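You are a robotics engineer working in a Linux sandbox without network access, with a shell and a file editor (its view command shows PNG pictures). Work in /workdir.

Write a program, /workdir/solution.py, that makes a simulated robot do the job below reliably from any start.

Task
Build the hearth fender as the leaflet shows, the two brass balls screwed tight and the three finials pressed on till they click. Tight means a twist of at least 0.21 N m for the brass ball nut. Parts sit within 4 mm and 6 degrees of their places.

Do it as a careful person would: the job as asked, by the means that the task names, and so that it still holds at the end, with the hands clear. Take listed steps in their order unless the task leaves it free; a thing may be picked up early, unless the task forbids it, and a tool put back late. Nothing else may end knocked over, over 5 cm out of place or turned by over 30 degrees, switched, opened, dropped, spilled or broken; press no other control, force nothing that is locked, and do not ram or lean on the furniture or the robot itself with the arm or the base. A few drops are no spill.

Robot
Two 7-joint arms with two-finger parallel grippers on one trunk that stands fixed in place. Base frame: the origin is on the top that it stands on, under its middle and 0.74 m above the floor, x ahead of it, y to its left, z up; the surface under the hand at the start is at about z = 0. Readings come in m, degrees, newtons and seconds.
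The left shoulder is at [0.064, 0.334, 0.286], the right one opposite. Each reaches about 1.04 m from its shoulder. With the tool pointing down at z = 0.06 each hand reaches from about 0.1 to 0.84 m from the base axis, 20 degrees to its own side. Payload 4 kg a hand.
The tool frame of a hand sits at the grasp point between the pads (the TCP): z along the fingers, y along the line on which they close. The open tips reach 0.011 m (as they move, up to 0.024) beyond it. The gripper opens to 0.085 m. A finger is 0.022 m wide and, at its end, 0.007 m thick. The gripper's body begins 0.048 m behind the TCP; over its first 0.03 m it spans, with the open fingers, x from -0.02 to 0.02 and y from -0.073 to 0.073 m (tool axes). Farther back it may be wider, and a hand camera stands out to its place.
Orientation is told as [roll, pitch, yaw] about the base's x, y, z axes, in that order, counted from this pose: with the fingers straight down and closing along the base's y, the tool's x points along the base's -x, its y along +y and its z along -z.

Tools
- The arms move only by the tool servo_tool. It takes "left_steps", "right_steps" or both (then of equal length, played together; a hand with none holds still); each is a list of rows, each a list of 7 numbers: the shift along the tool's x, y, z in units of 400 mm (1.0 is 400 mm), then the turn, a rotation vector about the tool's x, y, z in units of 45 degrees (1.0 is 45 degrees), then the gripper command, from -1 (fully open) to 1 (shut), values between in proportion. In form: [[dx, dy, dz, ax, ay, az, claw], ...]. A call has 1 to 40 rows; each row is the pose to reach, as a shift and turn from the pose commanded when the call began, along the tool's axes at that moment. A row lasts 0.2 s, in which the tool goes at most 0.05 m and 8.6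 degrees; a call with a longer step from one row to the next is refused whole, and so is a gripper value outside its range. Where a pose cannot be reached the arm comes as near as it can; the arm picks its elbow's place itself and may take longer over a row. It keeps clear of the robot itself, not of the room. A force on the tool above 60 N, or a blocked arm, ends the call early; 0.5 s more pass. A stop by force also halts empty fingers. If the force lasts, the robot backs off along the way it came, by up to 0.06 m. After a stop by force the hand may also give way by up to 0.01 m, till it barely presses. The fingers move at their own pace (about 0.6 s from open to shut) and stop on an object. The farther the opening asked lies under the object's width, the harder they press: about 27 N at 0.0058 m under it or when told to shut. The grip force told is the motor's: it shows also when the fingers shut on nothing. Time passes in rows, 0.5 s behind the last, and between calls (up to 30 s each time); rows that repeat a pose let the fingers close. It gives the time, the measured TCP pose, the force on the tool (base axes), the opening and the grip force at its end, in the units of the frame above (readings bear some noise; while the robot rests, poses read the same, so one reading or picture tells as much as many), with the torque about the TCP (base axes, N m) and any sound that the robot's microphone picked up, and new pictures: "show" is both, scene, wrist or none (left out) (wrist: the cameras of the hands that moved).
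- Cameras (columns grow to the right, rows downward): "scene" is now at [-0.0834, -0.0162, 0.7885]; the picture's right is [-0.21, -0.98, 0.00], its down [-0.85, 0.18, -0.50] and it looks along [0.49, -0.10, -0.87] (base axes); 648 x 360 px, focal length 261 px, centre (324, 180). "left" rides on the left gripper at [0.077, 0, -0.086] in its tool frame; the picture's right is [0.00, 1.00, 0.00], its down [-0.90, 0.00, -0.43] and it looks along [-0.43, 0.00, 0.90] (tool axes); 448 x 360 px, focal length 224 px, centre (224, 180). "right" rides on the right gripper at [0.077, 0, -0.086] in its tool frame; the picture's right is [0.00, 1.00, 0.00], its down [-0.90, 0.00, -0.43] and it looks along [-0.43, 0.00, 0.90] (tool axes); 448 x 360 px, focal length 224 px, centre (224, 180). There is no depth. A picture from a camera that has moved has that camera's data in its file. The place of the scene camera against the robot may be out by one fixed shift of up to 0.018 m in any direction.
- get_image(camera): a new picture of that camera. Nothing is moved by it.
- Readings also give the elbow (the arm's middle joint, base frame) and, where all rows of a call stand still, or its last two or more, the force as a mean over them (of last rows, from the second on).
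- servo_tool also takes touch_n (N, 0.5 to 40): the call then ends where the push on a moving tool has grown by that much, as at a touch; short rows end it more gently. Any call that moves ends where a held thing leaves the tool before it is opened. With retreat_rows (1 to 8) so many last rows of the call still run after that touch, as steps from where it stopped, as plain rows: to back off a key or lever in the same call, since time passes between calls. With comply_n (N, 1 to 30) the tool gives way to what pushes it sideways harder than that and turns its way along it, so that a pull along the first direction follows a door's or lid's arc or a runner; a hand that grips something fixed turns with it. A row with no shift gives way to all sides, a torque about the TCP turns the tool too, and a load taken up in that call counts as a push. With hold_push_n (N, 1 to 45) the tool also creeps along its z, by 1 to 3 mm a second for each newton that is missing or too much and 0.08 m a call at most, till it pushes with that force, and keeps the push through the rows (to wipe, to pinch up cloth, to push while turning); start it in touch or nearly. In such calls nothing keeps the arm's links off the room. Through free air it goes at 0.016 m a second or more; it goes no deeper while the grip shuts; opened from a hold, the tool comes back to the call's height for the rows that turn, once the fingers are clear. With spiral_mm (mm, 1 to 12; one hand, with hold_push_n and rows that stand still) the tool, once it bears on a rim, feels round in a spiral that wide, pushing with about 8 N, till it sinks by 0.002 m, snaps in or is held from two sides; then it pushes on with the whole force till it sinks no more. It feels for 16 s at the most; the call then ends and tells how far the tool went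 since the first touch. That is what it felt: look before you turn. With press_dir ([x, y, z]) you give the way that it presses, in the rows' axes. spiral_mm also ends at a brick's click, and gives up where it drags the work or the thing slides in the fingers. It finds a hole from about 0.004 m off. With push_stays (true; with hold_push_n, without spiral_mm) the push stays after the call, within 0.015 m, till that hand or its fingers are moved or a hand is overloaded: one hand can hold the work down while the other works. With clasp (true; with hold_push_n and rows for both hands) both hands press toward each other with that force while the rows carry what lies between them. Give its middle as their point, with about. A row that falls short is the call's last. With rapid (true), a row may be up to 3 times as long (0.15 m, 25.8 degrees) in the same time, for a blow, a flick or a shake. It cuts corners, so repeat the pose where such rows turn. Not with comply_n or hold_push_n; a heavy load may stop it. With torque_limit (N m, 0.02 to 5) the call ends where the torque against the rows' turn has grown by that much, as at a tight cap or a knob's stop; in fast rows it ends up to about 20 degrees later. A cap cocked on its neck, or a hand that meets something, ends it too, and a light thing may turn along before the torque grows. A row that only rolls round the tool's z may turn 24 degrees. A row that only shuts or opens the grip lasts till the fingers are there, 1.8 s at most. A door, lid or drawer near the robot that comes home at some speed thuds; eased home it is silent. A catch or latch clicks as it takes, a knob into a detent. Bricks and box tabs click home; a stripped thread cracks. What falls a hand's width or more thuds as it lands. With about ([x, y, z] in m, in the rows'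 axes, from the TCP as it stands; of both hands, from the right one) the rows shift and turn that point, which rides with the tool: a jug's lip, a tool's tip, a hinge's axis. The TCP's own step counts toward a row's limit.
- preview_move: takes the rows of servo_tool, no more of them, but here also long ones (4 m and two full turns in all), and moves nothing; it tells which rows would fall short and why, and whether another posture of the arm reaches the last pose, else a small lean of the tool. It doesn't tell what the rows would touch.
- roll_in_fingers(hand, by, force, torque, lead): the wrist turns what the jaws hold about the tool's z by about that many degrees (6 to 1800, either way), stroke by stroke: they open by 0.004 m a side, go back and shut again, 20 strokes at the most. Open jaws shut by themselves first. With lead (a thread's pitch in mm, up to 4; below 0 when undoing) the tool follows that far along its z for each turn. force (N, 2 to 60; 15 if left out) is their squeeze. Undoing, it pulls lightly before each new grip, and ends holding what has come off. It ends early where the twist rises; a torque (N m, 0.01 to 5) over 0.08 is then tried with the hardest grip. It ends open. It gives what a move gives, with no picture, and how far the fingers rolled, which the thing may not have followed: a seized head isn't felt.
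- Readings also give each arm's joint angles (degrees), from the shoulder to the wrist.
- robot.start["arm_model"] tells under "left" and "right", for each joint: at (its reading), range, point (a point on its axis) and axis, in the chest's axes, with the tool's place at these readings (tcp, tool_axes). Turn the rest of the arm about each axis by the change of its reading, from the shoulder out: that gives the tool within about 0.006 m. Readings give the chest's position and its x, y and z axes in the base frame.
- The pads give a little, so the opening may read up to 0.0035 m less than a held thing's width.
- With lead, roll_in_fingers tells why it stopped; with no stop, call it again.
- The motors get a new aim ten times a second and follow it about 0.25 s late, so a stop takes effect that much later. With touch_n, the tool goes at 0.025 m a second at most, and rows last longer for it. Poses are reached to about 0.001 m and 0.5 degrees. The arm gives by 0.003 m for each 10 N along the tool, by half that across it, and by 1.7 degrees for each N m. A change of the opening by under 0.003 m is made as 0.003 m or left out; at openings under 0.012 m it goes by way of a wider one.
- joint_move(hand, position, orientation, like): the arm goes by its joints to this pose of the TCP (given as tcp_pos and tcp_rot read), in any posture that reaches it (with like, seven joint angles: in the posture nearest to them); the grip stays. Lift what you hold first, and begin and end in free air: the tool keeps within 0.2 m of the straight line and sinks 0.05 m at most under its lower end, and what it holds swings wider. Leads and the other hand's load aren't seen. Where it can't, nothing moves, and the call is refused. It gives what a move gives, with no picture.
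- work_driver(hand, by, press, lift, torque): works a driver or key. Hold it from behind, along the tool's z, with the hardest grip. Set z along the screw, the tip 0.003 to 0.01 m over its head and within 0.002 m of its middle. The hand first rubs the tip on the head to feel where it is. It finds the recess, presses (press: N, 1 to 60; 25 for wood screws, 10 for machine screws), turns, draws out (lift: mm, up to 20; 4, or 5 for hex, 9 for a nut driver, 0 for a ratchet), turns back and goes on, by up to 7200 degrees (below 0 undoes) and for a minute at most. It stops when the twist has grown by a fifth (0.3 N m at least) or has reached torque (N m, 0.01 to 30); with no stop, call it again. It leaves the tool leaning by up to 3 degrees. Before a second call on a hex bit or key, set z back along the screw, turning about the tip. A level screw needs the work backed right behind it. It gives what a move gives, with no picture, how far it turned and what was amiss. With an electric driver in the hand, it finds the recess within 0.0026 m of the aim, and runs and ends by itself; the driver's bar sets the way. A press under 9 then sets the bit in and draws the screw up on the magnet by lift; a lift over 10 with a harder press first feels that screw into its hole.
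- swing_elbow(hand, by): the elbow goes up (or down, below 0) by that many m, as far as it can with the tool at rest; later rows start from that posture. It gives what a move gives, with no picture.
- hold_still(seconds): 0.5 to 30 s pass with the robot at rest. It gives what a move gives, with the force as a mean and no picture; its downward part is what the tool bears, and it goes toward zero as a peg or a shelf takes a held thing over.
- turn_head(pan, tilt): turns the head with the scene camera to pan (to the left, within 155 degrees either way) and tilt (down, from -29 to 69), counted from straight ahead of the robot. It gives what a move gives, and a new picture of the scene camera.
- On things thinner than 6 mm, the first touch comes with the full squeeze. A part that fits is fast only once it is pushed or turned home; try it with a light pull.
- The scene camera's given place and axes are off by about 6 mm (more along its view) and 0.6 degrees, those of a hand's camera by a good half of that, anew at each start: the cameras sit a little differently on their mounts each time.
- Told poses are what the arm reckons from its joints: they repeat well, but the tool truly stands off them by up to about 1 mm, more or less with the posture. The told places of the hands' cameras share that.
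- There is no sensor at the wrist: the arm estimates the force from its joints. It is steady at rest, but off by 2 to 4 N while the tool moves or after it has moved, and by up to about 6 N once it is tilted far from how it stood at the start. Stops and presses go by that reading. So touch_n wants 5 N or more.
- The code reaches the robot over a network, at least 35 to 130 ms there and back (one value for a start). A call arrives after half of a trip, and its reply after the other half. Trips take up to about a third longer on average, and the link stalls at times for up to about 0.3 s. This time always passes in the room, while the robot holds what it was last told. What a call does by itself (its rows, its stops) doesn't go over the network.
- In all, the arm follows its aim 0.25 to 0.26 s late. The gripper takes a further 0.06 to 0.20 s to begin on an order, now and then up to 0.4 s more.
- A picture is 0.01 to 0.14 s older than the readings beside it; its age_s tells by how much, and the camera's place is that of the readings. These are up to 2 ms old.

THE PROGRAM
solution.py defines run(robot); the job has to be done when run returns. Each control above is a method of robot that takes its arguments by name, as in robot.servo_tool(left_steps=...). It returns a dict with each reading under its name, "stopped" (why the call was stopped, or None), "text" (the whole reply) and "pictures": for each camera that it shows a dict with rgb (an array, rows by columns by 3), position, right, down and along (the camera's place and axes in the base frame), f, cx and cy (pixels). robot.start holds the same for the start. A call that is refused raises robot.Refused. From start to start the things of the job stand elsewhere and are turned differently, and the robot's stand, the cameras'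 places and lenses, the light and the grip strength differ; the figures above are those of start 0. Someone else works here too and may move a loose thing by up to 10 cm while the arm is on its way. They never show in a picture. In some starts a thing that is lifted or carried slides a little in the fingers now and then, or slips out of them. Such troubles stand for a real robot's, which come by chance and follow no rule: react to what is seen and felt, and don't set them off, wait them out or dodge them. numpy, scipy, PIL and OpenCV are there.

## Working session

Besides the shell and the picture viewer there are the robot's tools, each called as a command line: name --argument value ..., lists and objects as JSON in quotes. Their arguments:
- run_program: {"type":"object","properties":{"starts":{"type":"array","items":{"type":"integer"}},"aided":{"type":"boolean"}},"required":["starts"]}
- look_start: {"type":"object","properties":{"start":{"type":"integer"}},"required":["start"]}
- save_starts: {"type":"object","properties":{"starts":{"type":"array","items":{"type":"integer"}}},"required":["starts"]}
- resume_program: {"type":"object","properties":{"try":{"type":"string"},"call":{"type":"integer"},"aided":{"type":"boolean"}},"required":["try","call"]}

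Start 0 reads:
time: 0.0
left_tcp_pos: [0.4588, -0.0395, 0.3632]
left_tcp_rot: [-0.2, 0.0, 0.2]
left_contact_force: [0.0, 0.0, 0.0]
left_moment: [0.0, 0.0, 0.0]
left_finger_gap: 0.0853
left_grasp_force: 0.1
left_joint angles: [46.0, 33.2, 7.7, 50.5, -4.4, 96.4, 139.7]
left_elbow: [0.224, 0.1681, 0.6381]
right_tcp_pos: [0.441, -0.4786, 0.2895]
right_tcp_rot: [0.0, 0.0, 0.0]
right_contact_force: [0.0, 0.0, 0.0]
right_moment: [0.0, 0.0, 0.0]
right_finger_gap: 0.0853
right_grasp_force: 0.1
right_joint angles: [12.4, 17.6, 45.6, 93.5, -13.0, 74.3, -144.6]
right_elbow: [0.191, -0.3091, 0.6849]
chest position: [-0.0001, 0.0001, 0.2858]
chest axes: [[1.0, 0.0004, 0.0], [-0.0004, 1.0, 0.0], [0.0, 0.0, 1.0]]
head pan, tilt: [-11.9, 60.2]
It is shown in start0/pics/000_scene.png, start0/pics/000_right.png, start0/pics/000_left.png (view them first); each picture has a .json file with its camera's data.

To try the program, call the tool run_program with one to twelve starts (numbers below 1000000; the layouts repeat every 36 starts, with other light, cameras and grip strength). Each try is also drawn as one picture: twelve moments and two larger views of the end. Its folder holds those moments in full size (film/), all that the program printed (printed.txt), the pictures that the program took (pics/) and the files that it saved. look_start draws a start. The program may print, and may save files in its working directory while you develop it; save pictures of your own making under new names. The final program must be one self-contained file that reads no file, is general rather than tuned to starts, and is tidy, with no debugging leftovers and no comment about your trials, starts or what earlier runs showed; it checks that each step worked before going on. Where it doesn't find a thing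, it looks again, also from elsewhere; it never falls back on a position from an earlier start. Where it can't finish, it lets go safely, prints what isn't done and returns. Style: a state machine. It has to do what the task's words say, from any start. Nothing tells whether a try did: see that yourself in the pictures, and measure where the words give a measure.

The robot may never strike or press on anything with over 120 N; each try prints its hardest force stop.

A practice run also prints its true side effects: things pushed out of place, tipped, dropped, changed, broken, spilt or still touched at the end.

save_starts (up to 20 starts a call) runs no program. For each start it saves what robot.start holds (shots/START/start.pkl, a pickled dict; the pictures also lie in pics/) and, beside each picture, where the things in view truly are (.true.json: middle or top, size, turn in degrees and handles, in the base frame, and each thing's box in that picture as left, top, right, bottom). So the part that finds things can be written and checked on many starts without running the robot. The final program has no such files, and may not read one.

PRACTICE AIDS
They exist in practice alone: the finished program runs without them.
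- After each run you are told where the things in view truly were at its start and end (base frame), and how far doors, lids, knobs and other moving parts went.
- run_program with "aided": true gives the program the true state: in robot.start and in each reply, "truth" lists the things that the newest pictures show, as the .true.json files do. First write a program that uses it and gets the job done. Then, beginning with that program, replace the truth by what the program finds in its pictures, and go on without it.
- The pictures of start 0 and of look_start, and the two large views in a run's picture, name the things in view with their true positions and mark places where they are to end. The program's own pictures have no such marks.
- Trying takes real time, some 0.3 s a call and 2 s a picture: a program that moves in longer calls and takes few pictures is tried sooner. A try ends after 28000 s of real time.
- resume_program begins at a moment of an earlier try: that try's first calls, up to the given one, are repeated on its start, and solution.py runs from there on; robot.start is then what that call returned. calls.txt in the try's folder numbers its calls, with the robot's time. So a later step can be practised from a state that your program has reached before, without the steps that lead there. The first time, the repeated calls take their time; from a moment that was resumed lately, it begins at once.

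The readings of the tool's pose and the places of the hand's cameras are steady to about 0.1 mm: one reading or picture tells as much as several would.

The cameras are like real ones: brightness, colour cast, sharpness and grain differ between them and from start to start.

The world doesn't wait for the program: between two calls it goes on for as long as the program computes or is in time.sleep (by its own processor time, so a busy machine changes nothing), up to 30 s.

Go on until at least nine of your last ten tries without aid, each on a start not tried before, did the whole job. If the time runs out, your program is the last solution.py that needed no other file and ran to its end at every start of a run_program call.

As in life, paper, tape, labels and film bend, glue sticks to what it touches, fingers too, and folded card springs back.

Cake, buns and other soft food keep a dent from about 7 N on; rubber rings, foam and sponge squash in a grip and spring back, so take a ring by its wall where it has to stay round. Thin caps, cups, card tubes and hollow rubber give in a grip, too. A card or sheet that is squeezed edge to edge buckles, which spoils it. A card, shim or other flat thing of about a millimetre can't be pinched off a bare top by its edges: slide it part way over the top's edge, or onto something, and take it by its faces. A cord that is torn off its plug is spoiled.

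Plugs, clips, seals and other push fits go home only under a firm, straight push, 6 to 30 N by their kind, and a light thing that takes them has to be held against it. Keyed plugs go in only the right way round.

```bash
cd /workdir; ls -laR . | head -50; cat start0/pics/*.json
```

```text
.:
total 16
drwxr-xr-x  4 agent agent 4096 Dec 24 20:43 .
drwxr-xr-x 22 root  root  4096 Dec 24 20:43 ..
drwxr-xr-x  2 agent agent 4096 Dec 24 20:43 pics
drwxr-xr-x  3 agent agent 4096 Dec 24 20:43 start0

./pics:
total 8
drwxr-xr-x 2 agent agent 4096 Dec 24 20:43 .
drwxr-xr-x 4 agent agent 4096 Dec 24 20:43 ..

./start0:
total 12
drwxr-xr-x 3 agent agent 4096 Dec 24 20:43 .
drwxr-xr-x 4 agent agent 4096 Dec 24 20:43 ..
drwxr-xr-x 2 agent agent 4096 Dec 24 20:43 pics

./start0/pics:
total 904
drwxr-xr-x 2 agent agent   4096 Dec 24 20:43 .
drwxr-xr-x 3 agent agent   4096 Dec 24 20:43 ..
-rw-r--r-- 1 agent agent    197 Jan  1  1970 000_left.json
-rw-r--r-- 1 agent agent 276247 Jan  1  1970 000_left.png
-rw-r--r-- 1 agent agent    197 Jan  1  1970 000_right.json
-rw-r--r-- 1 agent agent 249875 Jan  1  1970 000_right.png
-rw-r--r-- 1 agent agent    200 Jan  1  1970 000_scene.json
-rw-r--r-- 1 agent agent 369160 Jan  1  1970 000_scene.png
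{"position": [0.3825, -0.0381, 0.449], "right": [-0.0041, 1.0, -0.0047], "down": [0.9027, 0.0056, 0.4302], "along": [0.4303, -0.0025, -0.9027], "f": 223.7, "cx": 224.0, "cy": 180.0, "age_s": 0.038}{"position": [0.3646, -0.4786, 0.375], "right": [-0.0009, 1.0, -0.0015], "down": [0.9027, 0.0016, 0.4302], "along": [0.4303, -0.0011, -0.9027], "f": 223.7, "cx": 224.0, "cy": 180.0, "age_s": 0.017}{"position": [-0.0834, -0.0162, 0.7885], "right": [-0.2061, -0.9785, 0.0], "down": [-0.849, 0.1788, -0.4972], "along": [0.4866, -0.1025, -0.8676], "f": 261.1, "cx": 324.0, "cy": 180.0, "age_s": 0.028}
```

View /workdir/start0/pics/000_scene.png

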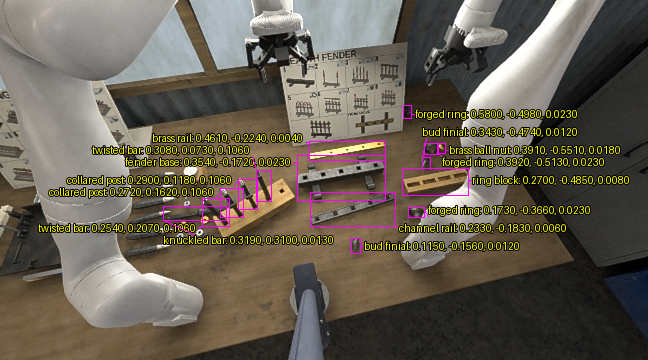

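View /workdir/start0/pics/000_right.png

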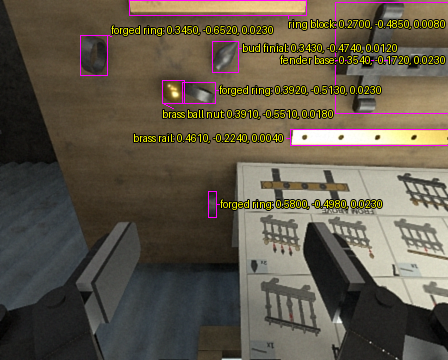

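View /workdir/start0/pics/000_left.png

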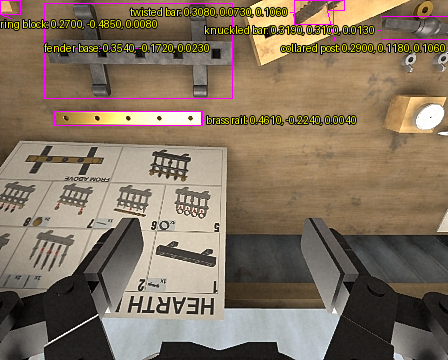

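save_starts --starts '[0,1,2,3,4,5,6,7,8,9,10,11,12,13,14,15,16,17,18,19]'

```text
shots/0: start.pkl, pics/000_scene.true.json, pics/000_right.true.json, pics/000_left.true.json
shots/1: start.pkl, pics/000_scene.true.json, pics/000_right.true.json, pics/000_left.true.json
shots/2: start.pkl, pics/000_scene.true.json, pics/000_right.true.json, pics/000_left.true.json
shots/3: start.pkl, pics/000_scene.true.json, pics/000_right.true.json, pics/000_left.true.json
shots/4: start.pkl, pics/000_scene.true.json, pics/000_right.true.json, pics/000_left.true.json
shots/5: start.pkl, pics/000_scene.true.json, pics/000_right.true.json, pics/000_left.true.json
shots/6: start.pkl, pics/000_scene.true.json, pics/000_right.true.json, pics/000_left.true.json
shots/7: start.pkl, pics/000_scene.true.json, pics/000_right.true.json, pics/000_left.true.json
shots/8: start.pkl, pics/000_scene.true.json, pics/000_right.true.json, pics/000_left.true.json
shots/9: start.pkl, pics/000_scene.true.json, pics/000_right.true.json, pics/000_left.true.json
shots/10: start.pkl, pics/000_scene.true.json, pics/000_right.true.json, pics/000_left.true.json
shots/11: start.pkl, pics/000_scene.true.json, pics/000_right.true.json, pics/000_left.true.json
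shots/12: start.pkl, pics/000_scene.true.json, pics/000_right.true.json, pics/000_left.true.json
shots/13: start.pkl, pics/000_scene.true.json, pics/000_right.true.json, pics/000_left.true.json
shots/14: start.pkl, pics/000_scene.true.json, pics/000_right.true.json, pics/000_left.true.json
shots/15: start.pkl, pics/000_scene.true.json, pics/000_right.true.json, pics/000_left.true.json
shots/16: start.pkl, pics/000_scene.true.json, pics/000_right.true.json, pics/000_left.true.json
shots/17: start.pkl, pics/000_scene.true.json, pics/000_right.true.json, pics/000_left.true.json
shots/18: start.pkl, pics/000_scene.true.json, pics/000_right.true.json, pics/000_left.true.json
shots/19: start.pkl, pics/000_scene.true.json, pics/000_right.true.json, pics/000_left.true.json
```

save_starts --starts '[20,21,22,23,24,25,26,27,28,29,30,31,32,33,34,35]'

```text
shots/20: start.pkl, pics/000_scene.true.json, pics/000_right.true.json, pics/000_left.true.json
shots/21: start.pkl, pics/000_scene.true.json, pics/000_right.true.json, pics/000_left.true.json
shots/22: start.pkl, pics/000_scene.true.json, pics/000_right.true.json, pics/000_left.true.json
shots/23: start.pkl, pics/000_scene.true.json, pics/000_right.true.json, pics/000_left.true.json
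shots/24: start.pkl, pics/000_scene.true.json, pics/000_right.true.json, pics/000_left.true.json
shots/25: start.pkl, pics/000_scene.true.json, pics/000_right.true.json, pics/000_left.true.json
shots/26: start.pkl, pics/000_scene.true.json, pics/000_right.true.json, pics/000_left.true.json
shots/27: start.pkl, pics/000_scene.true.json, pics/000_right.true.json, pics/000_left.true.json
shots/28: start.pkl, pics/000_scene.true.json, pics/000_right.true.json, pics/000_left.true.json
shots/29: start.pkl, pics/000_scene.true.json, pics/000_right.true.json, pics/000_left.true.json
shots/30: start.pkl, pics/000_scene.true.json, pics/000_right.true.json, pics/000_left.true.json
shots/31: start.pkl, pics/000_scene.true.json, pics/000_right.true.json, pics/000_left.true.json
shots/32: start.pkl, pics/000_scene.true.json, pics/000_right.true.json, pics/000_left.true.json
shots/33: start.pkl, pics/000_scene.true.json, pics/000_right.true.json, pics/000_left.true.json
shots/34: start.pkl, pics/000_scene.true.json, pics/000_right.true.json, pics/000_left.true.json
shots/35: start.pkl, pics/000_scene.true.json, pics/000_right.true.json, pics/000_left.true.json
```

```bash
cd /workdir; ls -la shots/0 shots/0/pics; cat shots/0/pics/000_scene.true.json; echo; python3 -c "
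import pickle
d=pickle.load(open('shots/0/start.pkl','rb'))
for k,v in d.items():
    if k!='pictures': print(k,v)
print(d['pictures']['scene'].keys())
"; nproc; free -g; python3 --version; pip list 2>/dev/null
```

```text
shots/0:
total 1648
drwxr-xr-x  3 agent agent    4096 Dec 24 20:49 .
drwxr-xr-x 38 agent agent    4096 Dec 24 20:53 ..
drwxr-xr-x  2 agent agent    4096 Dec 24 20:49 pics
-rw-r--r--  1 agent agent 1672228 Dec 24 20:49 start.pkl

shots/0/pics:
total 900
drwxr-xr-x 2 agent agent   4096 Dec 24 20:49 .
drwxr-xr-x 3 agent agent   4096 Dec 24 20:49 ..
-rw-r--r-- 1 agent agent    197 Jan  1  1970 000_left.json
-rw-r--r-- 1 agent agent 277494 Jan  1  1970 000_left.png
-rw-r--r-- 1 agent agent   2478 Jan  1  1970 000_left.true.json
-rw-r--r-- 1 agent agent    197 Jan  1  1970 000_right.json
-rw-r--r-- 1 agent agent 246045 Jan  1  1970 000_right.png
-rw-r--r-- 1 agent agent   2543 Jan  1  1970 000_right.true.json
-rw-r--r-- 1 agent agent    200 Jan  1  1970 000_scene.json
-rw-r--r-- 1 agent agent 357762 Jan  1  1970 000_scene.png
-rw-r--r-- 1 agent agent   2758 Jan  1  1970 000_scene.true.json
{"time_s": 0.0, "things": [{"name": "fender base", "centre": [0.354, -0.172, 0.023], "size": [0.29, 0.138, 0.046], "yaw": -91.0, "tilt": 0, "foot_top_z": [0.0, 0.046], "box": [297, 155, 385, 200]}, {"name": "collared post", "centre": [0.272, 0.162, 0.106], "size": [0.022, 0.022, 0.196], "yaw": -68.0, "tilt": 0, "foot_top_z": [0.008, 0.204], "box": [220, 188, 243, 217]}, {"name": "twisted bar", "centre": [0.254, 0.207, 0.106], "size": [0.015, 0.015, 0.197], "yaw": -68.0, "tilt": 0, "foot_top_z": [0.008, 0.205], "box": [202, 198, 229, 226]}, {"name": "knuckled bar", "centre": [0.319, 0.31, 0.013], "size": [0.03, 0.03, 0.197], "yaw": -32.0, "tilt": 95, "foot_top_z": [-0.012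, 0.038], "box": [163, 206, 226, 220]}, {"name": "twisted bar", "centre": [0.308, 0.073, 0.106], "size": [0.015, 0.015, 0.197], "yaw": -68.0, "tilt": 0, "foot_top_z": [0.008, 0.205], "box": [256, 170, 271, 201]}, {"name": "collared post", "centre": [0.29, 0.118, 0.106], "size": [0.022, 0.022, 0.196], "yaw": -68.0, "tilt": 0, "foot_top_z": [0.008, 0.204], "box": [238, 179, 257, 209]}, {"name": "channel rail", "centre": [0.233, -0.183, 0.006], "size": [0.28, 0.026, 0.012], "yaw": -84.0, "tilt": 0, "foot_top_z": [0.0, 0.012], "box": [310, 192, 395, 226]}, {"name": "brass rail", "centre": [0.461, -0.224, 0.004], "size": [0.28, 0.024, 0.008], "yaw": -90.0, "tilt": 0, "foot_top_z": [0.0, 0.008], "box": [309, 141, 385, 160]}, {"name": "forged ring", "centre": [0.173, -0.366, 0.023], "size": [0.047, 0.012, 0.046], "yaw": -121.0, "tilt": 0, "foot_top_z": [0.0, 0.046], "box": [408, 207, 424, 217]}, {"name": "forged ring", "centre": [0.345, -0.652, 0.023], "size": [0.047, 0.012, 0.046], "yaw": -22.0, "tilt": 0, "foot_top_z": [0.0, 0.046]}, {"name": "forged ring", "centre": [0.58, -0.498, 0.023], "size": [0.047, 0.012, 0.046], "yaw": -2.0, "tilt": 0, "foot_top_z": [0.0, 0.046], "box": [403, 105, 411, 118]}, {"name": "forged ring", "centre": [0.392, -0.513, 0.023], "size": [0.047, 0.012, 0.046], "yaw": -112.0, "tilt": 11, "foot_top_z": [-0.004, 0.05], "box": [424, 143, 438, 154]}, {"name": "bud finial", "centre": [0.115, -0.156, 0.012], "size": [0.024, 0.024, 0.042], "yaw": -26.0, "tilt": 89, "foot_top_z": [0.0, 0.024], "box": [351, 238, 360, 253]}, {"name": "bud finial", "centre": [0.343, -0.474, 0.012], "size": [0.024, 0.024, 0.042], "yaw": -44.0, "tilt": 89, "foot_top_z": [0.0, 0.024], "box": [422, 157, 430, 168]}, {"name": "brass ball nut", "centre": [0.391, -0.551, 0.018], "size":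 [0.031, 0.031, 0.035], "yaw": -96.0, "tilt": 0, "foot_top_z": [0.0, 0.035], "box": [437, 143, 445, 153]}, {"name": "ring block", "centre": [0.27, -0.485, 0.008], "size": [0.224, 0.05, 0.016], "yaw": -90.0, "tilt": 0, "foot_top_z": [0.0, 0.016], "box": [402, 168, 468, 195]}]}
stopped None
text time: 0.0
left_tcp_pos: [0.4588, -0.0395, 0.3632]
left_tcp_rot: [-0.2, 0.0, 0.2]
left_contact_force: [0.0, 0.0, 0.0]
left_moment: [0.0, 0.0, 0.0]
left_finger_gap: 0.0853
left_grasp_force: 0.1
left_joint angles: [46.0, 33.2, 7.7, 50.5, -4.4, 96.4, 139.7]
left_elbow: [0.224, 0.1681, 0.6381]
right_tcp_pos: [0.441, -0.4786, 0.2895]
right_tcp_rot: [0.0, 0.0, 0.0]
right_contact_force: [0.0, 0.0, 0.0]
right_moment: [0.0, 0.0, 0.0]
right_finger_gap: 0.0853
right_grasp_force: 0.1
right_joint angles: [12.4, 17.6, 45.6, 93.5, -13.0, 74.3, -144.6]
right_elbow: [0.191, -0.3091, 0.6849]
chest position: [-0.0001, 0.0001, 0.2858]
chest axes: [[1.0, 0.0004, 0.0], [-0.0004, 1.0, 0.0], [0.0, 0.0, 1.0]]
head pan, tilt: [-11.9, 60.2]
time 0.0
left_tcp_pos [0.4588, -0.0395, 0.3632]
left_tcp_rot [-0.2, 0.0, 0.2]
left_contact_force [0.0, 0.0, 0.0]
left_moment [0.0, 0.0, 0.0]
left_finger_gap 0.0853
left_grasp_force 0.1
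left_joint angles [46.0, 33.2, 7.7, 50.5, -4.4, 96.4, 139.7]
left_elbow [0.224, 0.1681, 0.6381]
right_tcp_pos [0.441, -0.4786, 0.2895]
right_tcp_rot [0.0, 0.0, 0.0]
right_contact_force [0.0, 0.0, 0.0]
right_moment [0.0, 0.0, 0.0]
right_finger_gap 0.0853
right_grasp_force 0.1
right_joint angles [12.4, 17.6, 45.6, 93.5, -13.0, 74.3, -144.6]
right_elbow [0.191, -0.3091, 0.6849]
chest position [-0.0001, 0.0001, 0.2858]
chest axes [[1.0, 0.0004, 0.0], [-0.0004, 1.0, 0.0], [0.0, 0.0, 1.0]]
head pan, tilt [-11.9, 60.2]
arm_model {'left': {'at': [46.05, 33.17, 7.66, 50.55, -4.37, 96.37, 139.68], 'range': [[-175.0, 175.0], [-126.0, 126.0], [-175.0, 175.0], [2.0, 145.0], [-175.0, 175.0], [-117.0, 117.0], [-175.0, 175.0]], 'point': [[0.06, 0.33, -0.1283], [0.0639, 0.3337, 0.0], [0.1483, 0.2553, 0.1761], [0.2242, 0.1675, 0.3518], [0.3785, 0.0293, 0.3749], [0.4589, -0.0387, 0.3869], [0.4588, -0.0394, 0.2195]], 'axis': [[0.0, 0.0, -1.0], [0.7199, 0.6941, 0.0], [0.3797, -0.3939, 0.8371], [0.636, 0.7682, 0.073], [0.76, -0.64, 0.1132], [0.6443, 0.7647, -0.0027], [0.0001, -0.0036, -1.0]], 'slides': [False, False, False, False, False, False, False], 'tcp': [0.4588, -0.0399, 0.0774], 'tool_axes': [[-1.0, -0.0036, -0.0001], [-0.0036, 1.0, -0.0036], [0.0001, -0.0036, -1.0]]}, 'right': {'at': [12.37, 17.65, 45.59, 93.5, -12.99, 74.31, -144.57], 'range': [[-175.0, 175.0], [-126.0, 126.0], [-175.0, 175.0], [2.0, 145.0], [-175.0, 175.0], [-117.0, 117.0], [-175.0, 175.0]], 'point': [[0.06, -0.33, -0.1283], [0.0612, -0.3352, 0.0], [0.1248, -0.3278, 0.2005], [0.1904, -0.3089, 0.3996], [0.3573, -0.4198, 0.342], [0.4405, -0.4788, 0.3134], [0.4406, -0.4787, 0.1459]], 'axis': [[0.0, 0.0, 1.0], [-0.2143, 0.9768, 0.0], [-0.2961, -0.065, -0.9529], [0.515, 0.8294, -0.2166], [-0.7848, 0.5578, 0.27], [0.5793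, 0.8151, -0.0001], [-0.0003, 0.0003, 1.0]], 'slides': [False, False, False, False, False, False, False], 'tcp': [0.4407, -0.4788, 0.0039], 'tool_axes': [[-1.0, -0.0004, -0.0003], [-0.0004, 1.0, -0.0003], [0.0003, -0.0003, -1.0]]}}
dict_keys(['position', 'right', 'down', 'along', 'f', 'cx', 'cy', 'age_s', 'rgb'])
2
               total        used        free      shared  buff/cache   available
Mem:               3           0           3           0           0           3
Swap:              0           0           0
Python 3.13.15
```

```bash
cd /workdir; python3 -c "
import numpy, scipy, cv2, PIL
print(numpy.__version__, scipy.__version__, cv2.__version__, PIL.__version__)
"; which gcc g++ cc clang; python3 -c "import torch" ; python3 -c "import numba"; python3 -c "import sklearn"; python3 -c "import matplotlib"; ls /usr/local/lib/python3*/site-packages | head -50
python3 -c "
from PIL import Image
im=Image.open('shots/0/pics/000_scene.png'); im.resize((1944,1080),Image.LANCZOS).save('/tmp/a.png')
"
```

```text
2.3.5 1.16.1 4.12.0 12.3.0which: no gcc in (/usr/local/sbin:/usr/local/bin:/usr/sbin:/usr/bin:/sbin:/bin)
which: no g++ in (/usr/local/sbin:/usr/local/bin:/usr/sbin:/usr/bin:/sbin:/bin)
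which: no cc in (/usr/local/sbin:/usr/local/bin:/usr/sbin:/usr/bin:/sbin:/bin)
which: no clang in (/usr/local/sbin:/usr/local/bin:/usr/sbin:/usr/bin:/sbin:/bin)
Traceback (most recent call last):
  File "<string>", line 1, in <module>
    import torch
ModuleNotFoundError: No module named 'torch'
Traceback (most recent call last):
  File "<string>", line 1, in <module>
    import numba
ModuleNotFoundError: No module named 'numba'
Traceback (most recent call last):
  File "<string>", line 1, in <module>
    import sklearn
ModuleNotFoundError: No module named 'sklearn'
Traceback (most recent call last):
  File "<string>", line 1, in <module>
    import matplotlib
ModuleNotFoundError: No module named 'matplotlib'
```

View /tmp/a.png

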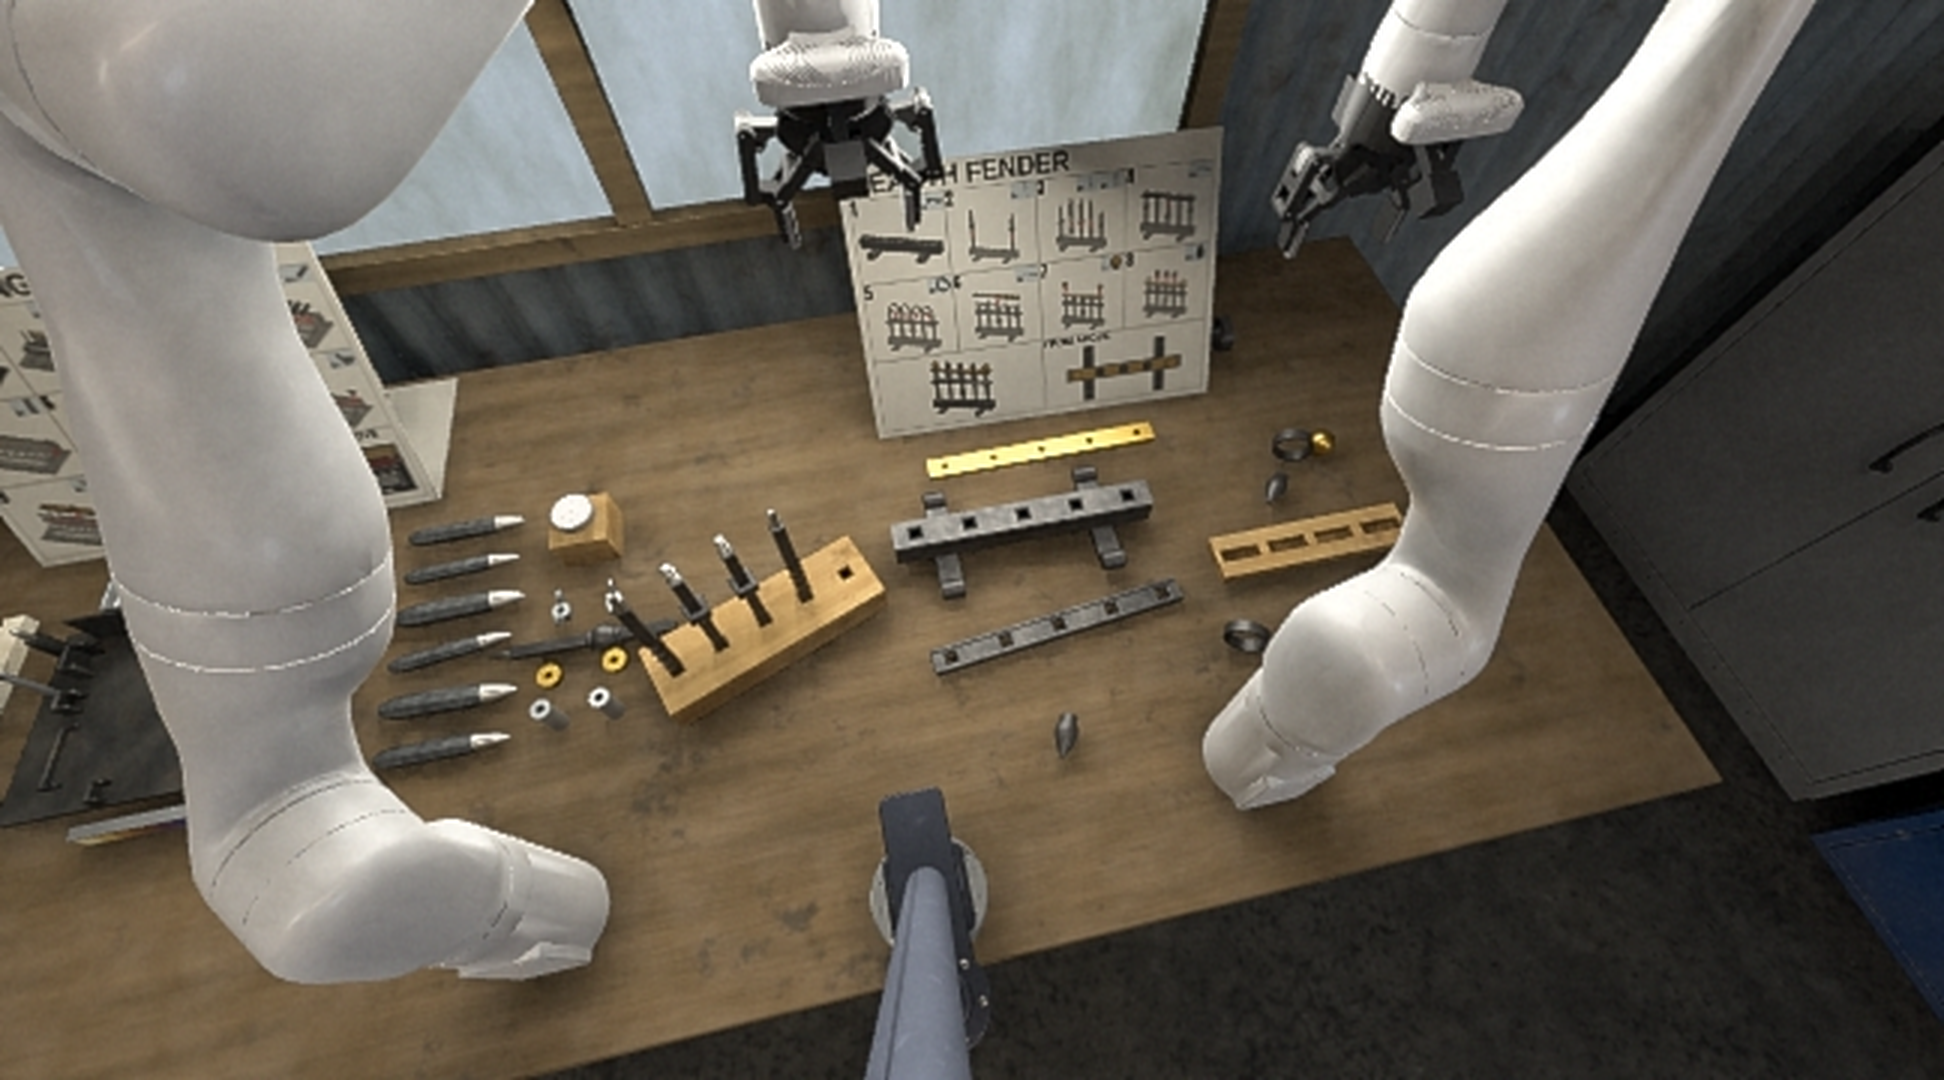

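```bash
cd /workdir; cat > /tmp/l.py <<'E'
import json,glob
for s in range(36):
    seen={}
    for c in ['scene','left','right']:
        d=json.load(open(f'shots/{s}/pics/000_{c}.true.json'))
        for t in d['things']:
            seen[(t['name'],tuple(t['centre']))]=t
    print('---',s, len(seen))
    if s<6:
      for k in sorted(seen):
        t=seen[k]; print('  ',t['name'],t['centre'],t['size'],t['yaw'],t['tilt'],{k:v for k,v in t.items() if k not in('name','centre','size','yaw','tilt','box','foot_top_z')})
E
python3 /tmp/l.py
python3 -c "
from PIL import Image
for k in range(3):
    W=Image.new('RGB',(648*3,360*4))
    for i in range(12):
        W.paste(Image.open(f'shots/{k*12+i}/pics/000_scene.png'),((i%3)*648,(i//3)*360))
    W.save(f'/tmp/m{k}.png')
"
```

```text
--- 0 16
   brass ball nut [0.391, -0.551, 0.018] [0.031, 0.031, 0.035] -96.0 0 {}
   brass rail [0.461, -0.224, 0.004] [0.28, 0.024, 0.008] -90.0 0 {}
   bud finial [0.115, -0.156, 0.012] [0.024, 0.024, 0.042] -26.0 89 {}
   bud finial [0.343, -0.474, 0.012] [0.024, 0.024, 0.042] -44.0 89 {}
   channel rail [0.233, -0.183, 0.006] [0.28, 0.026, 0.012] -84.0 0 {}
   collared post [0.272, 0.162, 0.106] [0.022, 0.022, 0.196] -68.0 0 {}
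   collared post [0.29, 0.118, 0.106] [0.022, 0.022, 0.196] -68.0 0 {}
   fender base [0.354, -0.172, 0.023] [0.29, 0.138, 0.046] -91.0 0 {}
   forged ring [0.173, -0.366, 0.023] [0.047, 0.012, 0.046] -121.0 0 {}
   forged ring [0.345, -0.652, 0.023] [0.047, 0.012, 0.046] -22.0 0 {}
   forged ring [0.392, -0.513, 0.023] [0.047, 0.012, 0.046] -112.0 11 {}
   forged ring [0.58, -0.498, 0.023] [0.047, 0.012, 0.046] -2.0 0 {}
   knuckled bar [0.319, 0.31, 0.013] [0.03, 0.03, 0.197] -32.0 95 {}
   ring block [0.27, -0.485, 0.008] [0.224, 0.05, 0.016] -90.0 0 {}
   twisted bar [0.254, 0.207, 0.106] [0.015, 0.015, 0.197] -68.0 0 {}
   twisted bar [0.308, 0.073, 0.106] [0.015, 0.015, 0.197] -68.0 0 {}
--- 1 16
   brass ball nut [0.434, -0.246, 0.018] [0.031, 0.031, 0.035] 105.0 0 {}
   brass rail [0.472, 0.264, 0.004] [0.28, 0.024, 0.008] 91.0 0 {}
   bud finial [0.182, -0.233, 0.012] [0.024, 0.024, 0.042] 25.0 89 {}
   bud finial [0.472, 0.082, 0.012] [0.024, 0.024, 0.042] -120.0 89 {}
   bud finial [0.52, -0.26, 0.012] [0.024, 0.024, 0.042] 130.0 89 {}
   channel rail [0.256, 0.057, 0.006] [0.28, 0.026, 0.012] -89.0 0 {}
   collared post [0.387, 0.414, 0.106] [0.022, 0.022, 0.196] -85.0 0 {}
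   collared post [0.391, 0.366, 0.106] [0.022, 0.022, 0.196] -85.0 0 {}
   fender base [0.36, 0.065, 0.023] [0.29, 0.138, 0.046] -90.0 0 {}
   forged ring [0.103, -0.031, 0.023] [0.047, 0.012, 0.046] -71.0 0 {}
   forged ring [0.164, 0.095, 0.023] [0.047, 0.012, 0.046] 67.0 0 {}
   forged ring [0.202, -0.031, 0.023] [0.047, 0.012, 0.046] -153.0 0 {}
   forged ring [0.336, -0.417, 0.023] [0.047, 0.012, 0.046] 60.0 0 {}
   knuckled bar [0.206, 0.326, 0.013] [0.03, 0.03, 0.197] 28.0 95 {}
   twisted bar [0.382, 0.461, 0.106] [0.015, 0.015, 0.197] -85.0 0 {}
   twisted bar [0.395, 0.318, 0.106] [0.015, 0.015, 0.197] -85.0 0 {}
--- 2 16
   brass ball nut [0.508, -0.5, 0.018] [0.031, 0.031, 0.035] 154.0 0 {}
   brass rail [0.511, -0.197, 0.004] [0.28, 0.024, 0.008] -89.0 0 {}
   bud finial [0.169, -0.289, 0.012] [0.024, 0.024, 0.042] 77.0 89 {}
   bud finial [0.462, -0.759, 0.012] [0.024, 0.024, 0.042] 45.0 89 {}
   bud finial [0.563, -0.664, 0.012] [0.024, 0.024, 0.042] -135.0 89 {}
   channel rail [0.235, -0.285, 0.006] [0.28, 0.026, 0.012] -90.0 0 {}
   collared post [0.375, 0.023, 0.106] [0.022, 0.022, 0.196] -99.0 0 {}
   collared post [0.382, 0.07, 0.106] [0.022, 0.022, 0.196] -99.0 0 {}
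   fender base [0.381, -0.322, 0.023] [0.29, 0.138, 0.046] -90.0 0 {}
   forged ring [0.281, -0.3, 0.023] [0.047, 0.012, 0.046] -82.0 0 {}
   forged ring [0.358, -0.663, 0.023] [0.047, 0.012, 0.046] -111.0 0 {}
   forged ring [0.467, -0.632, 0.023] [0.047, 0.012, 0.046] -147.0 0 {}
   forged ring [0.52, -0.572, 0.023] [0.047, 0.012, 0.046] -149.0 0 {}
   knuckled bar [0.156, -0.042, 0.013] [0.03, 0.03, 0.197] 179.0 95 {}
   twisted bar [0.367, -0.024, 0.106] [0.015, 0.015, 0.197] -99.0 0 {}
   twisted bar [0.389, 0.118, 0.106] [0.015, 0.015, 0.197] -99.0 0 {}
--- 3 16
   brass ball nut [0.569, -0.236, 0.018] [0.031, 0.031, 0.035] 116.0 0 {}
   brass rail [0.492, 0.064, 0.004] [0.28, 0.024, 0.008] -99.0 0 {}
   bud finial [0.045, -0.206, 0.012] [0.024, 0.024, 0.042] -3.0 89 {}
   bud finial [0.346, -0.351, 0.012] [0.024, 0.024, 0.042] 137.0 89 {}
   bud finial [0.477, -0.122, 0.012] [0.024, 0.024, 0.042] -123.0 89 {}
   channel rail [0.198, 0.126, 0.006] [0.28, 0.026, 0.012] -74.0 0 {}
   collared post [0.348, 0.363, 0.106] [0.022, 0.022, 0.196] -93.0 0 {}
   collared post [0.35, 0.411, 0.106] [0.022, 0.022, 0.196] -93.0 0 {}
   fender base [0.36, 0.065, 0.023] [0.29, 0.138, 0.046] -90.0 0 {}
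   forged ring [0.048, -0.087, 0.023] [0.047, 0.012, 0.046] -55.0 0 {}
   forged ring [0.174, -0.066, 0.023] [0.047, 0.012, 0.046] 108.0 0 {}
   forged ring [0.38, -0.135, 0.023] [0.047, 0.012, 0.046] 85.0 0 {}
   forged ring [0.396, -0.277, 0.023] [0.047, 0.012, 0.046] 3.0 0 {}
   knuckled bar [0.47, 0.275, 0.013] [0.03, 0.03, 0.197] -55.0 95 {}
   twisted bar [0.346, 0.315, 0.106] [0.015, 0.015, 0.197] -93.0 0 {}
   twisted bar [0.352, 0.459, 0.106] [0.015, 0.015, 0.197] -93.0 0 {}
--- 4 16
   brass ball nut [0.479, -0.48, 0.018] [0.031, 0.031, 0.035] 92.0 0 {}
   brass rail [0.506, -0.122, 0.004] [0.28, 0.024, 0.008] -87.0 0 {}
   bud finial [0.253, -0.241, 0.012] [0.024, 0.024, 0.042] 108.0 89 {}
   bud finial [0.333, -0.4, 0.012] [0.024, 0.024, 0.042] 18.0 89 {}
   bud finial [0.375, -0.463, 0.012] [0.024, 0.024, 0.042] -134.0 89 {}
   channel rail [0.164, -0.155, 0.006] [0.28, 0.026, 0.012] 94.0 0 {}
   collared post [0.378, 0.099, 0.106] [0.022, 0.022, 0.196] -90.0 0 {}
   collared post [0.379, 0.147, 0.106] [0.022, 0.022, 0.196] -90.0 0 {}
   fender base [0.361, -0.191, 0.023] [0.29, 0.138, 0.046] -91.0 0 {}
   forged ring [0.199, -0.397, 0.023] [0.047, 0.012, 0.046] 76.0 0 {}
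   forged ring [0.226, -0.088, 0.023] [0.047, 0.012, 0.046] 71.0 0 {}
   forged ring [0.545, -0.562, 0.023] [0.047, 0.012, 0.046] -12.0 0 {}
   forged ring [0.573, -0.512, 0.023] [0.047, 0.012, 0.046] -6.0 0 {}
   knuckled bar [0.132, 0.107, 0.013] [0.03, 0.03, 0.197] 42.0 95 {}
   twisted bar [0.378, 0.051, 0.106] [0.015, 0.015, 0.197] -90.0 0 {}
   twisted bar [0.379, 0.195, 0.106] [0.015, 0.015, 0.197] -90.0 0 {}
--- 5 16
   brass ball nut [0.117, -0.14, 0.018] [0.031, 0.031, 0.035] -112.0 0 {}
   brass rail [0.489, -0.012, 0.004] [0.28, 0.024, 0.008] -94.0 0 {}
   bud finial [0.146, -0.201, 0.012] [0.024, 0.024, 0.042] -101.0 89 {}
   bud finial [0.222, 0.05, 0.012] [0.024, 0.024, 0.042] -96.0 89 {}
   bud finial [0.343, -0.325, 0.012] [0.024, 0.024, 0.042] -110.0 89 {}
   channel rail [0.127, 0.046, 0.006] [0.28, 0.026, 0.012] -84.0 0 {}
   collared post [0.389, 0.397, 0.106] [0.022, 0.022, 0.196] -86.0 0 {}
   collared post [0.392, 0.35, 0.106] [0.022, 0.022, 0.196] -86.0 0 {}
   fender base [0.348, 0.063, 0.023] [0.29, 0.138, 0.046] -89.0 0 {}
   forged ring [0.216, -0.119, 0.023] [0.047, 0.012, 0.046] 87.0 0 {}
   forged ring [0.316, -0.115, 0.023] [0.047, 0.012, 0.046] -149.0 2 {}
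   forged ring [0.365, -0.27, 0.023] [0.047, 0.012, 0.046] 168.0 0 {}
   forged ring [0.37, -0.423, 0.023] [0.047, 0.012, 0.046] -59.0 0 {}
   knuckled bar [0.383, 0.41, 0.052] [0.03, 0.03, 0.197] 121.0 97 {}
   twisted bar [0.385, 0.451, 0.106] [0.015, 0.015, 0.197] -86.0 4 {}
   twisted bar [0.395, 0.302, 0.106] [0.015, 0.015, 0.197] -86.0 0 {}
--- 6 16
--- 7 16
--- 8 16
--- 9 16
--- 10 16
--- 11 16
--- 12 16
--- 13 16
--- 14 16
--- 15 16
--- 16 16
--- 17 16
--- 18 16
--- 19 16
--- 20 16
--- 21 16
--- 22 16
--- 23 16
--- 24 16
--- 25 16
--- 26 16
--- 27 16
--- 28 16
--- 29 16
--- 30 16
--- 31 16
--- 32 16
--- 33 16
--- 34 16
--- 35 16
```

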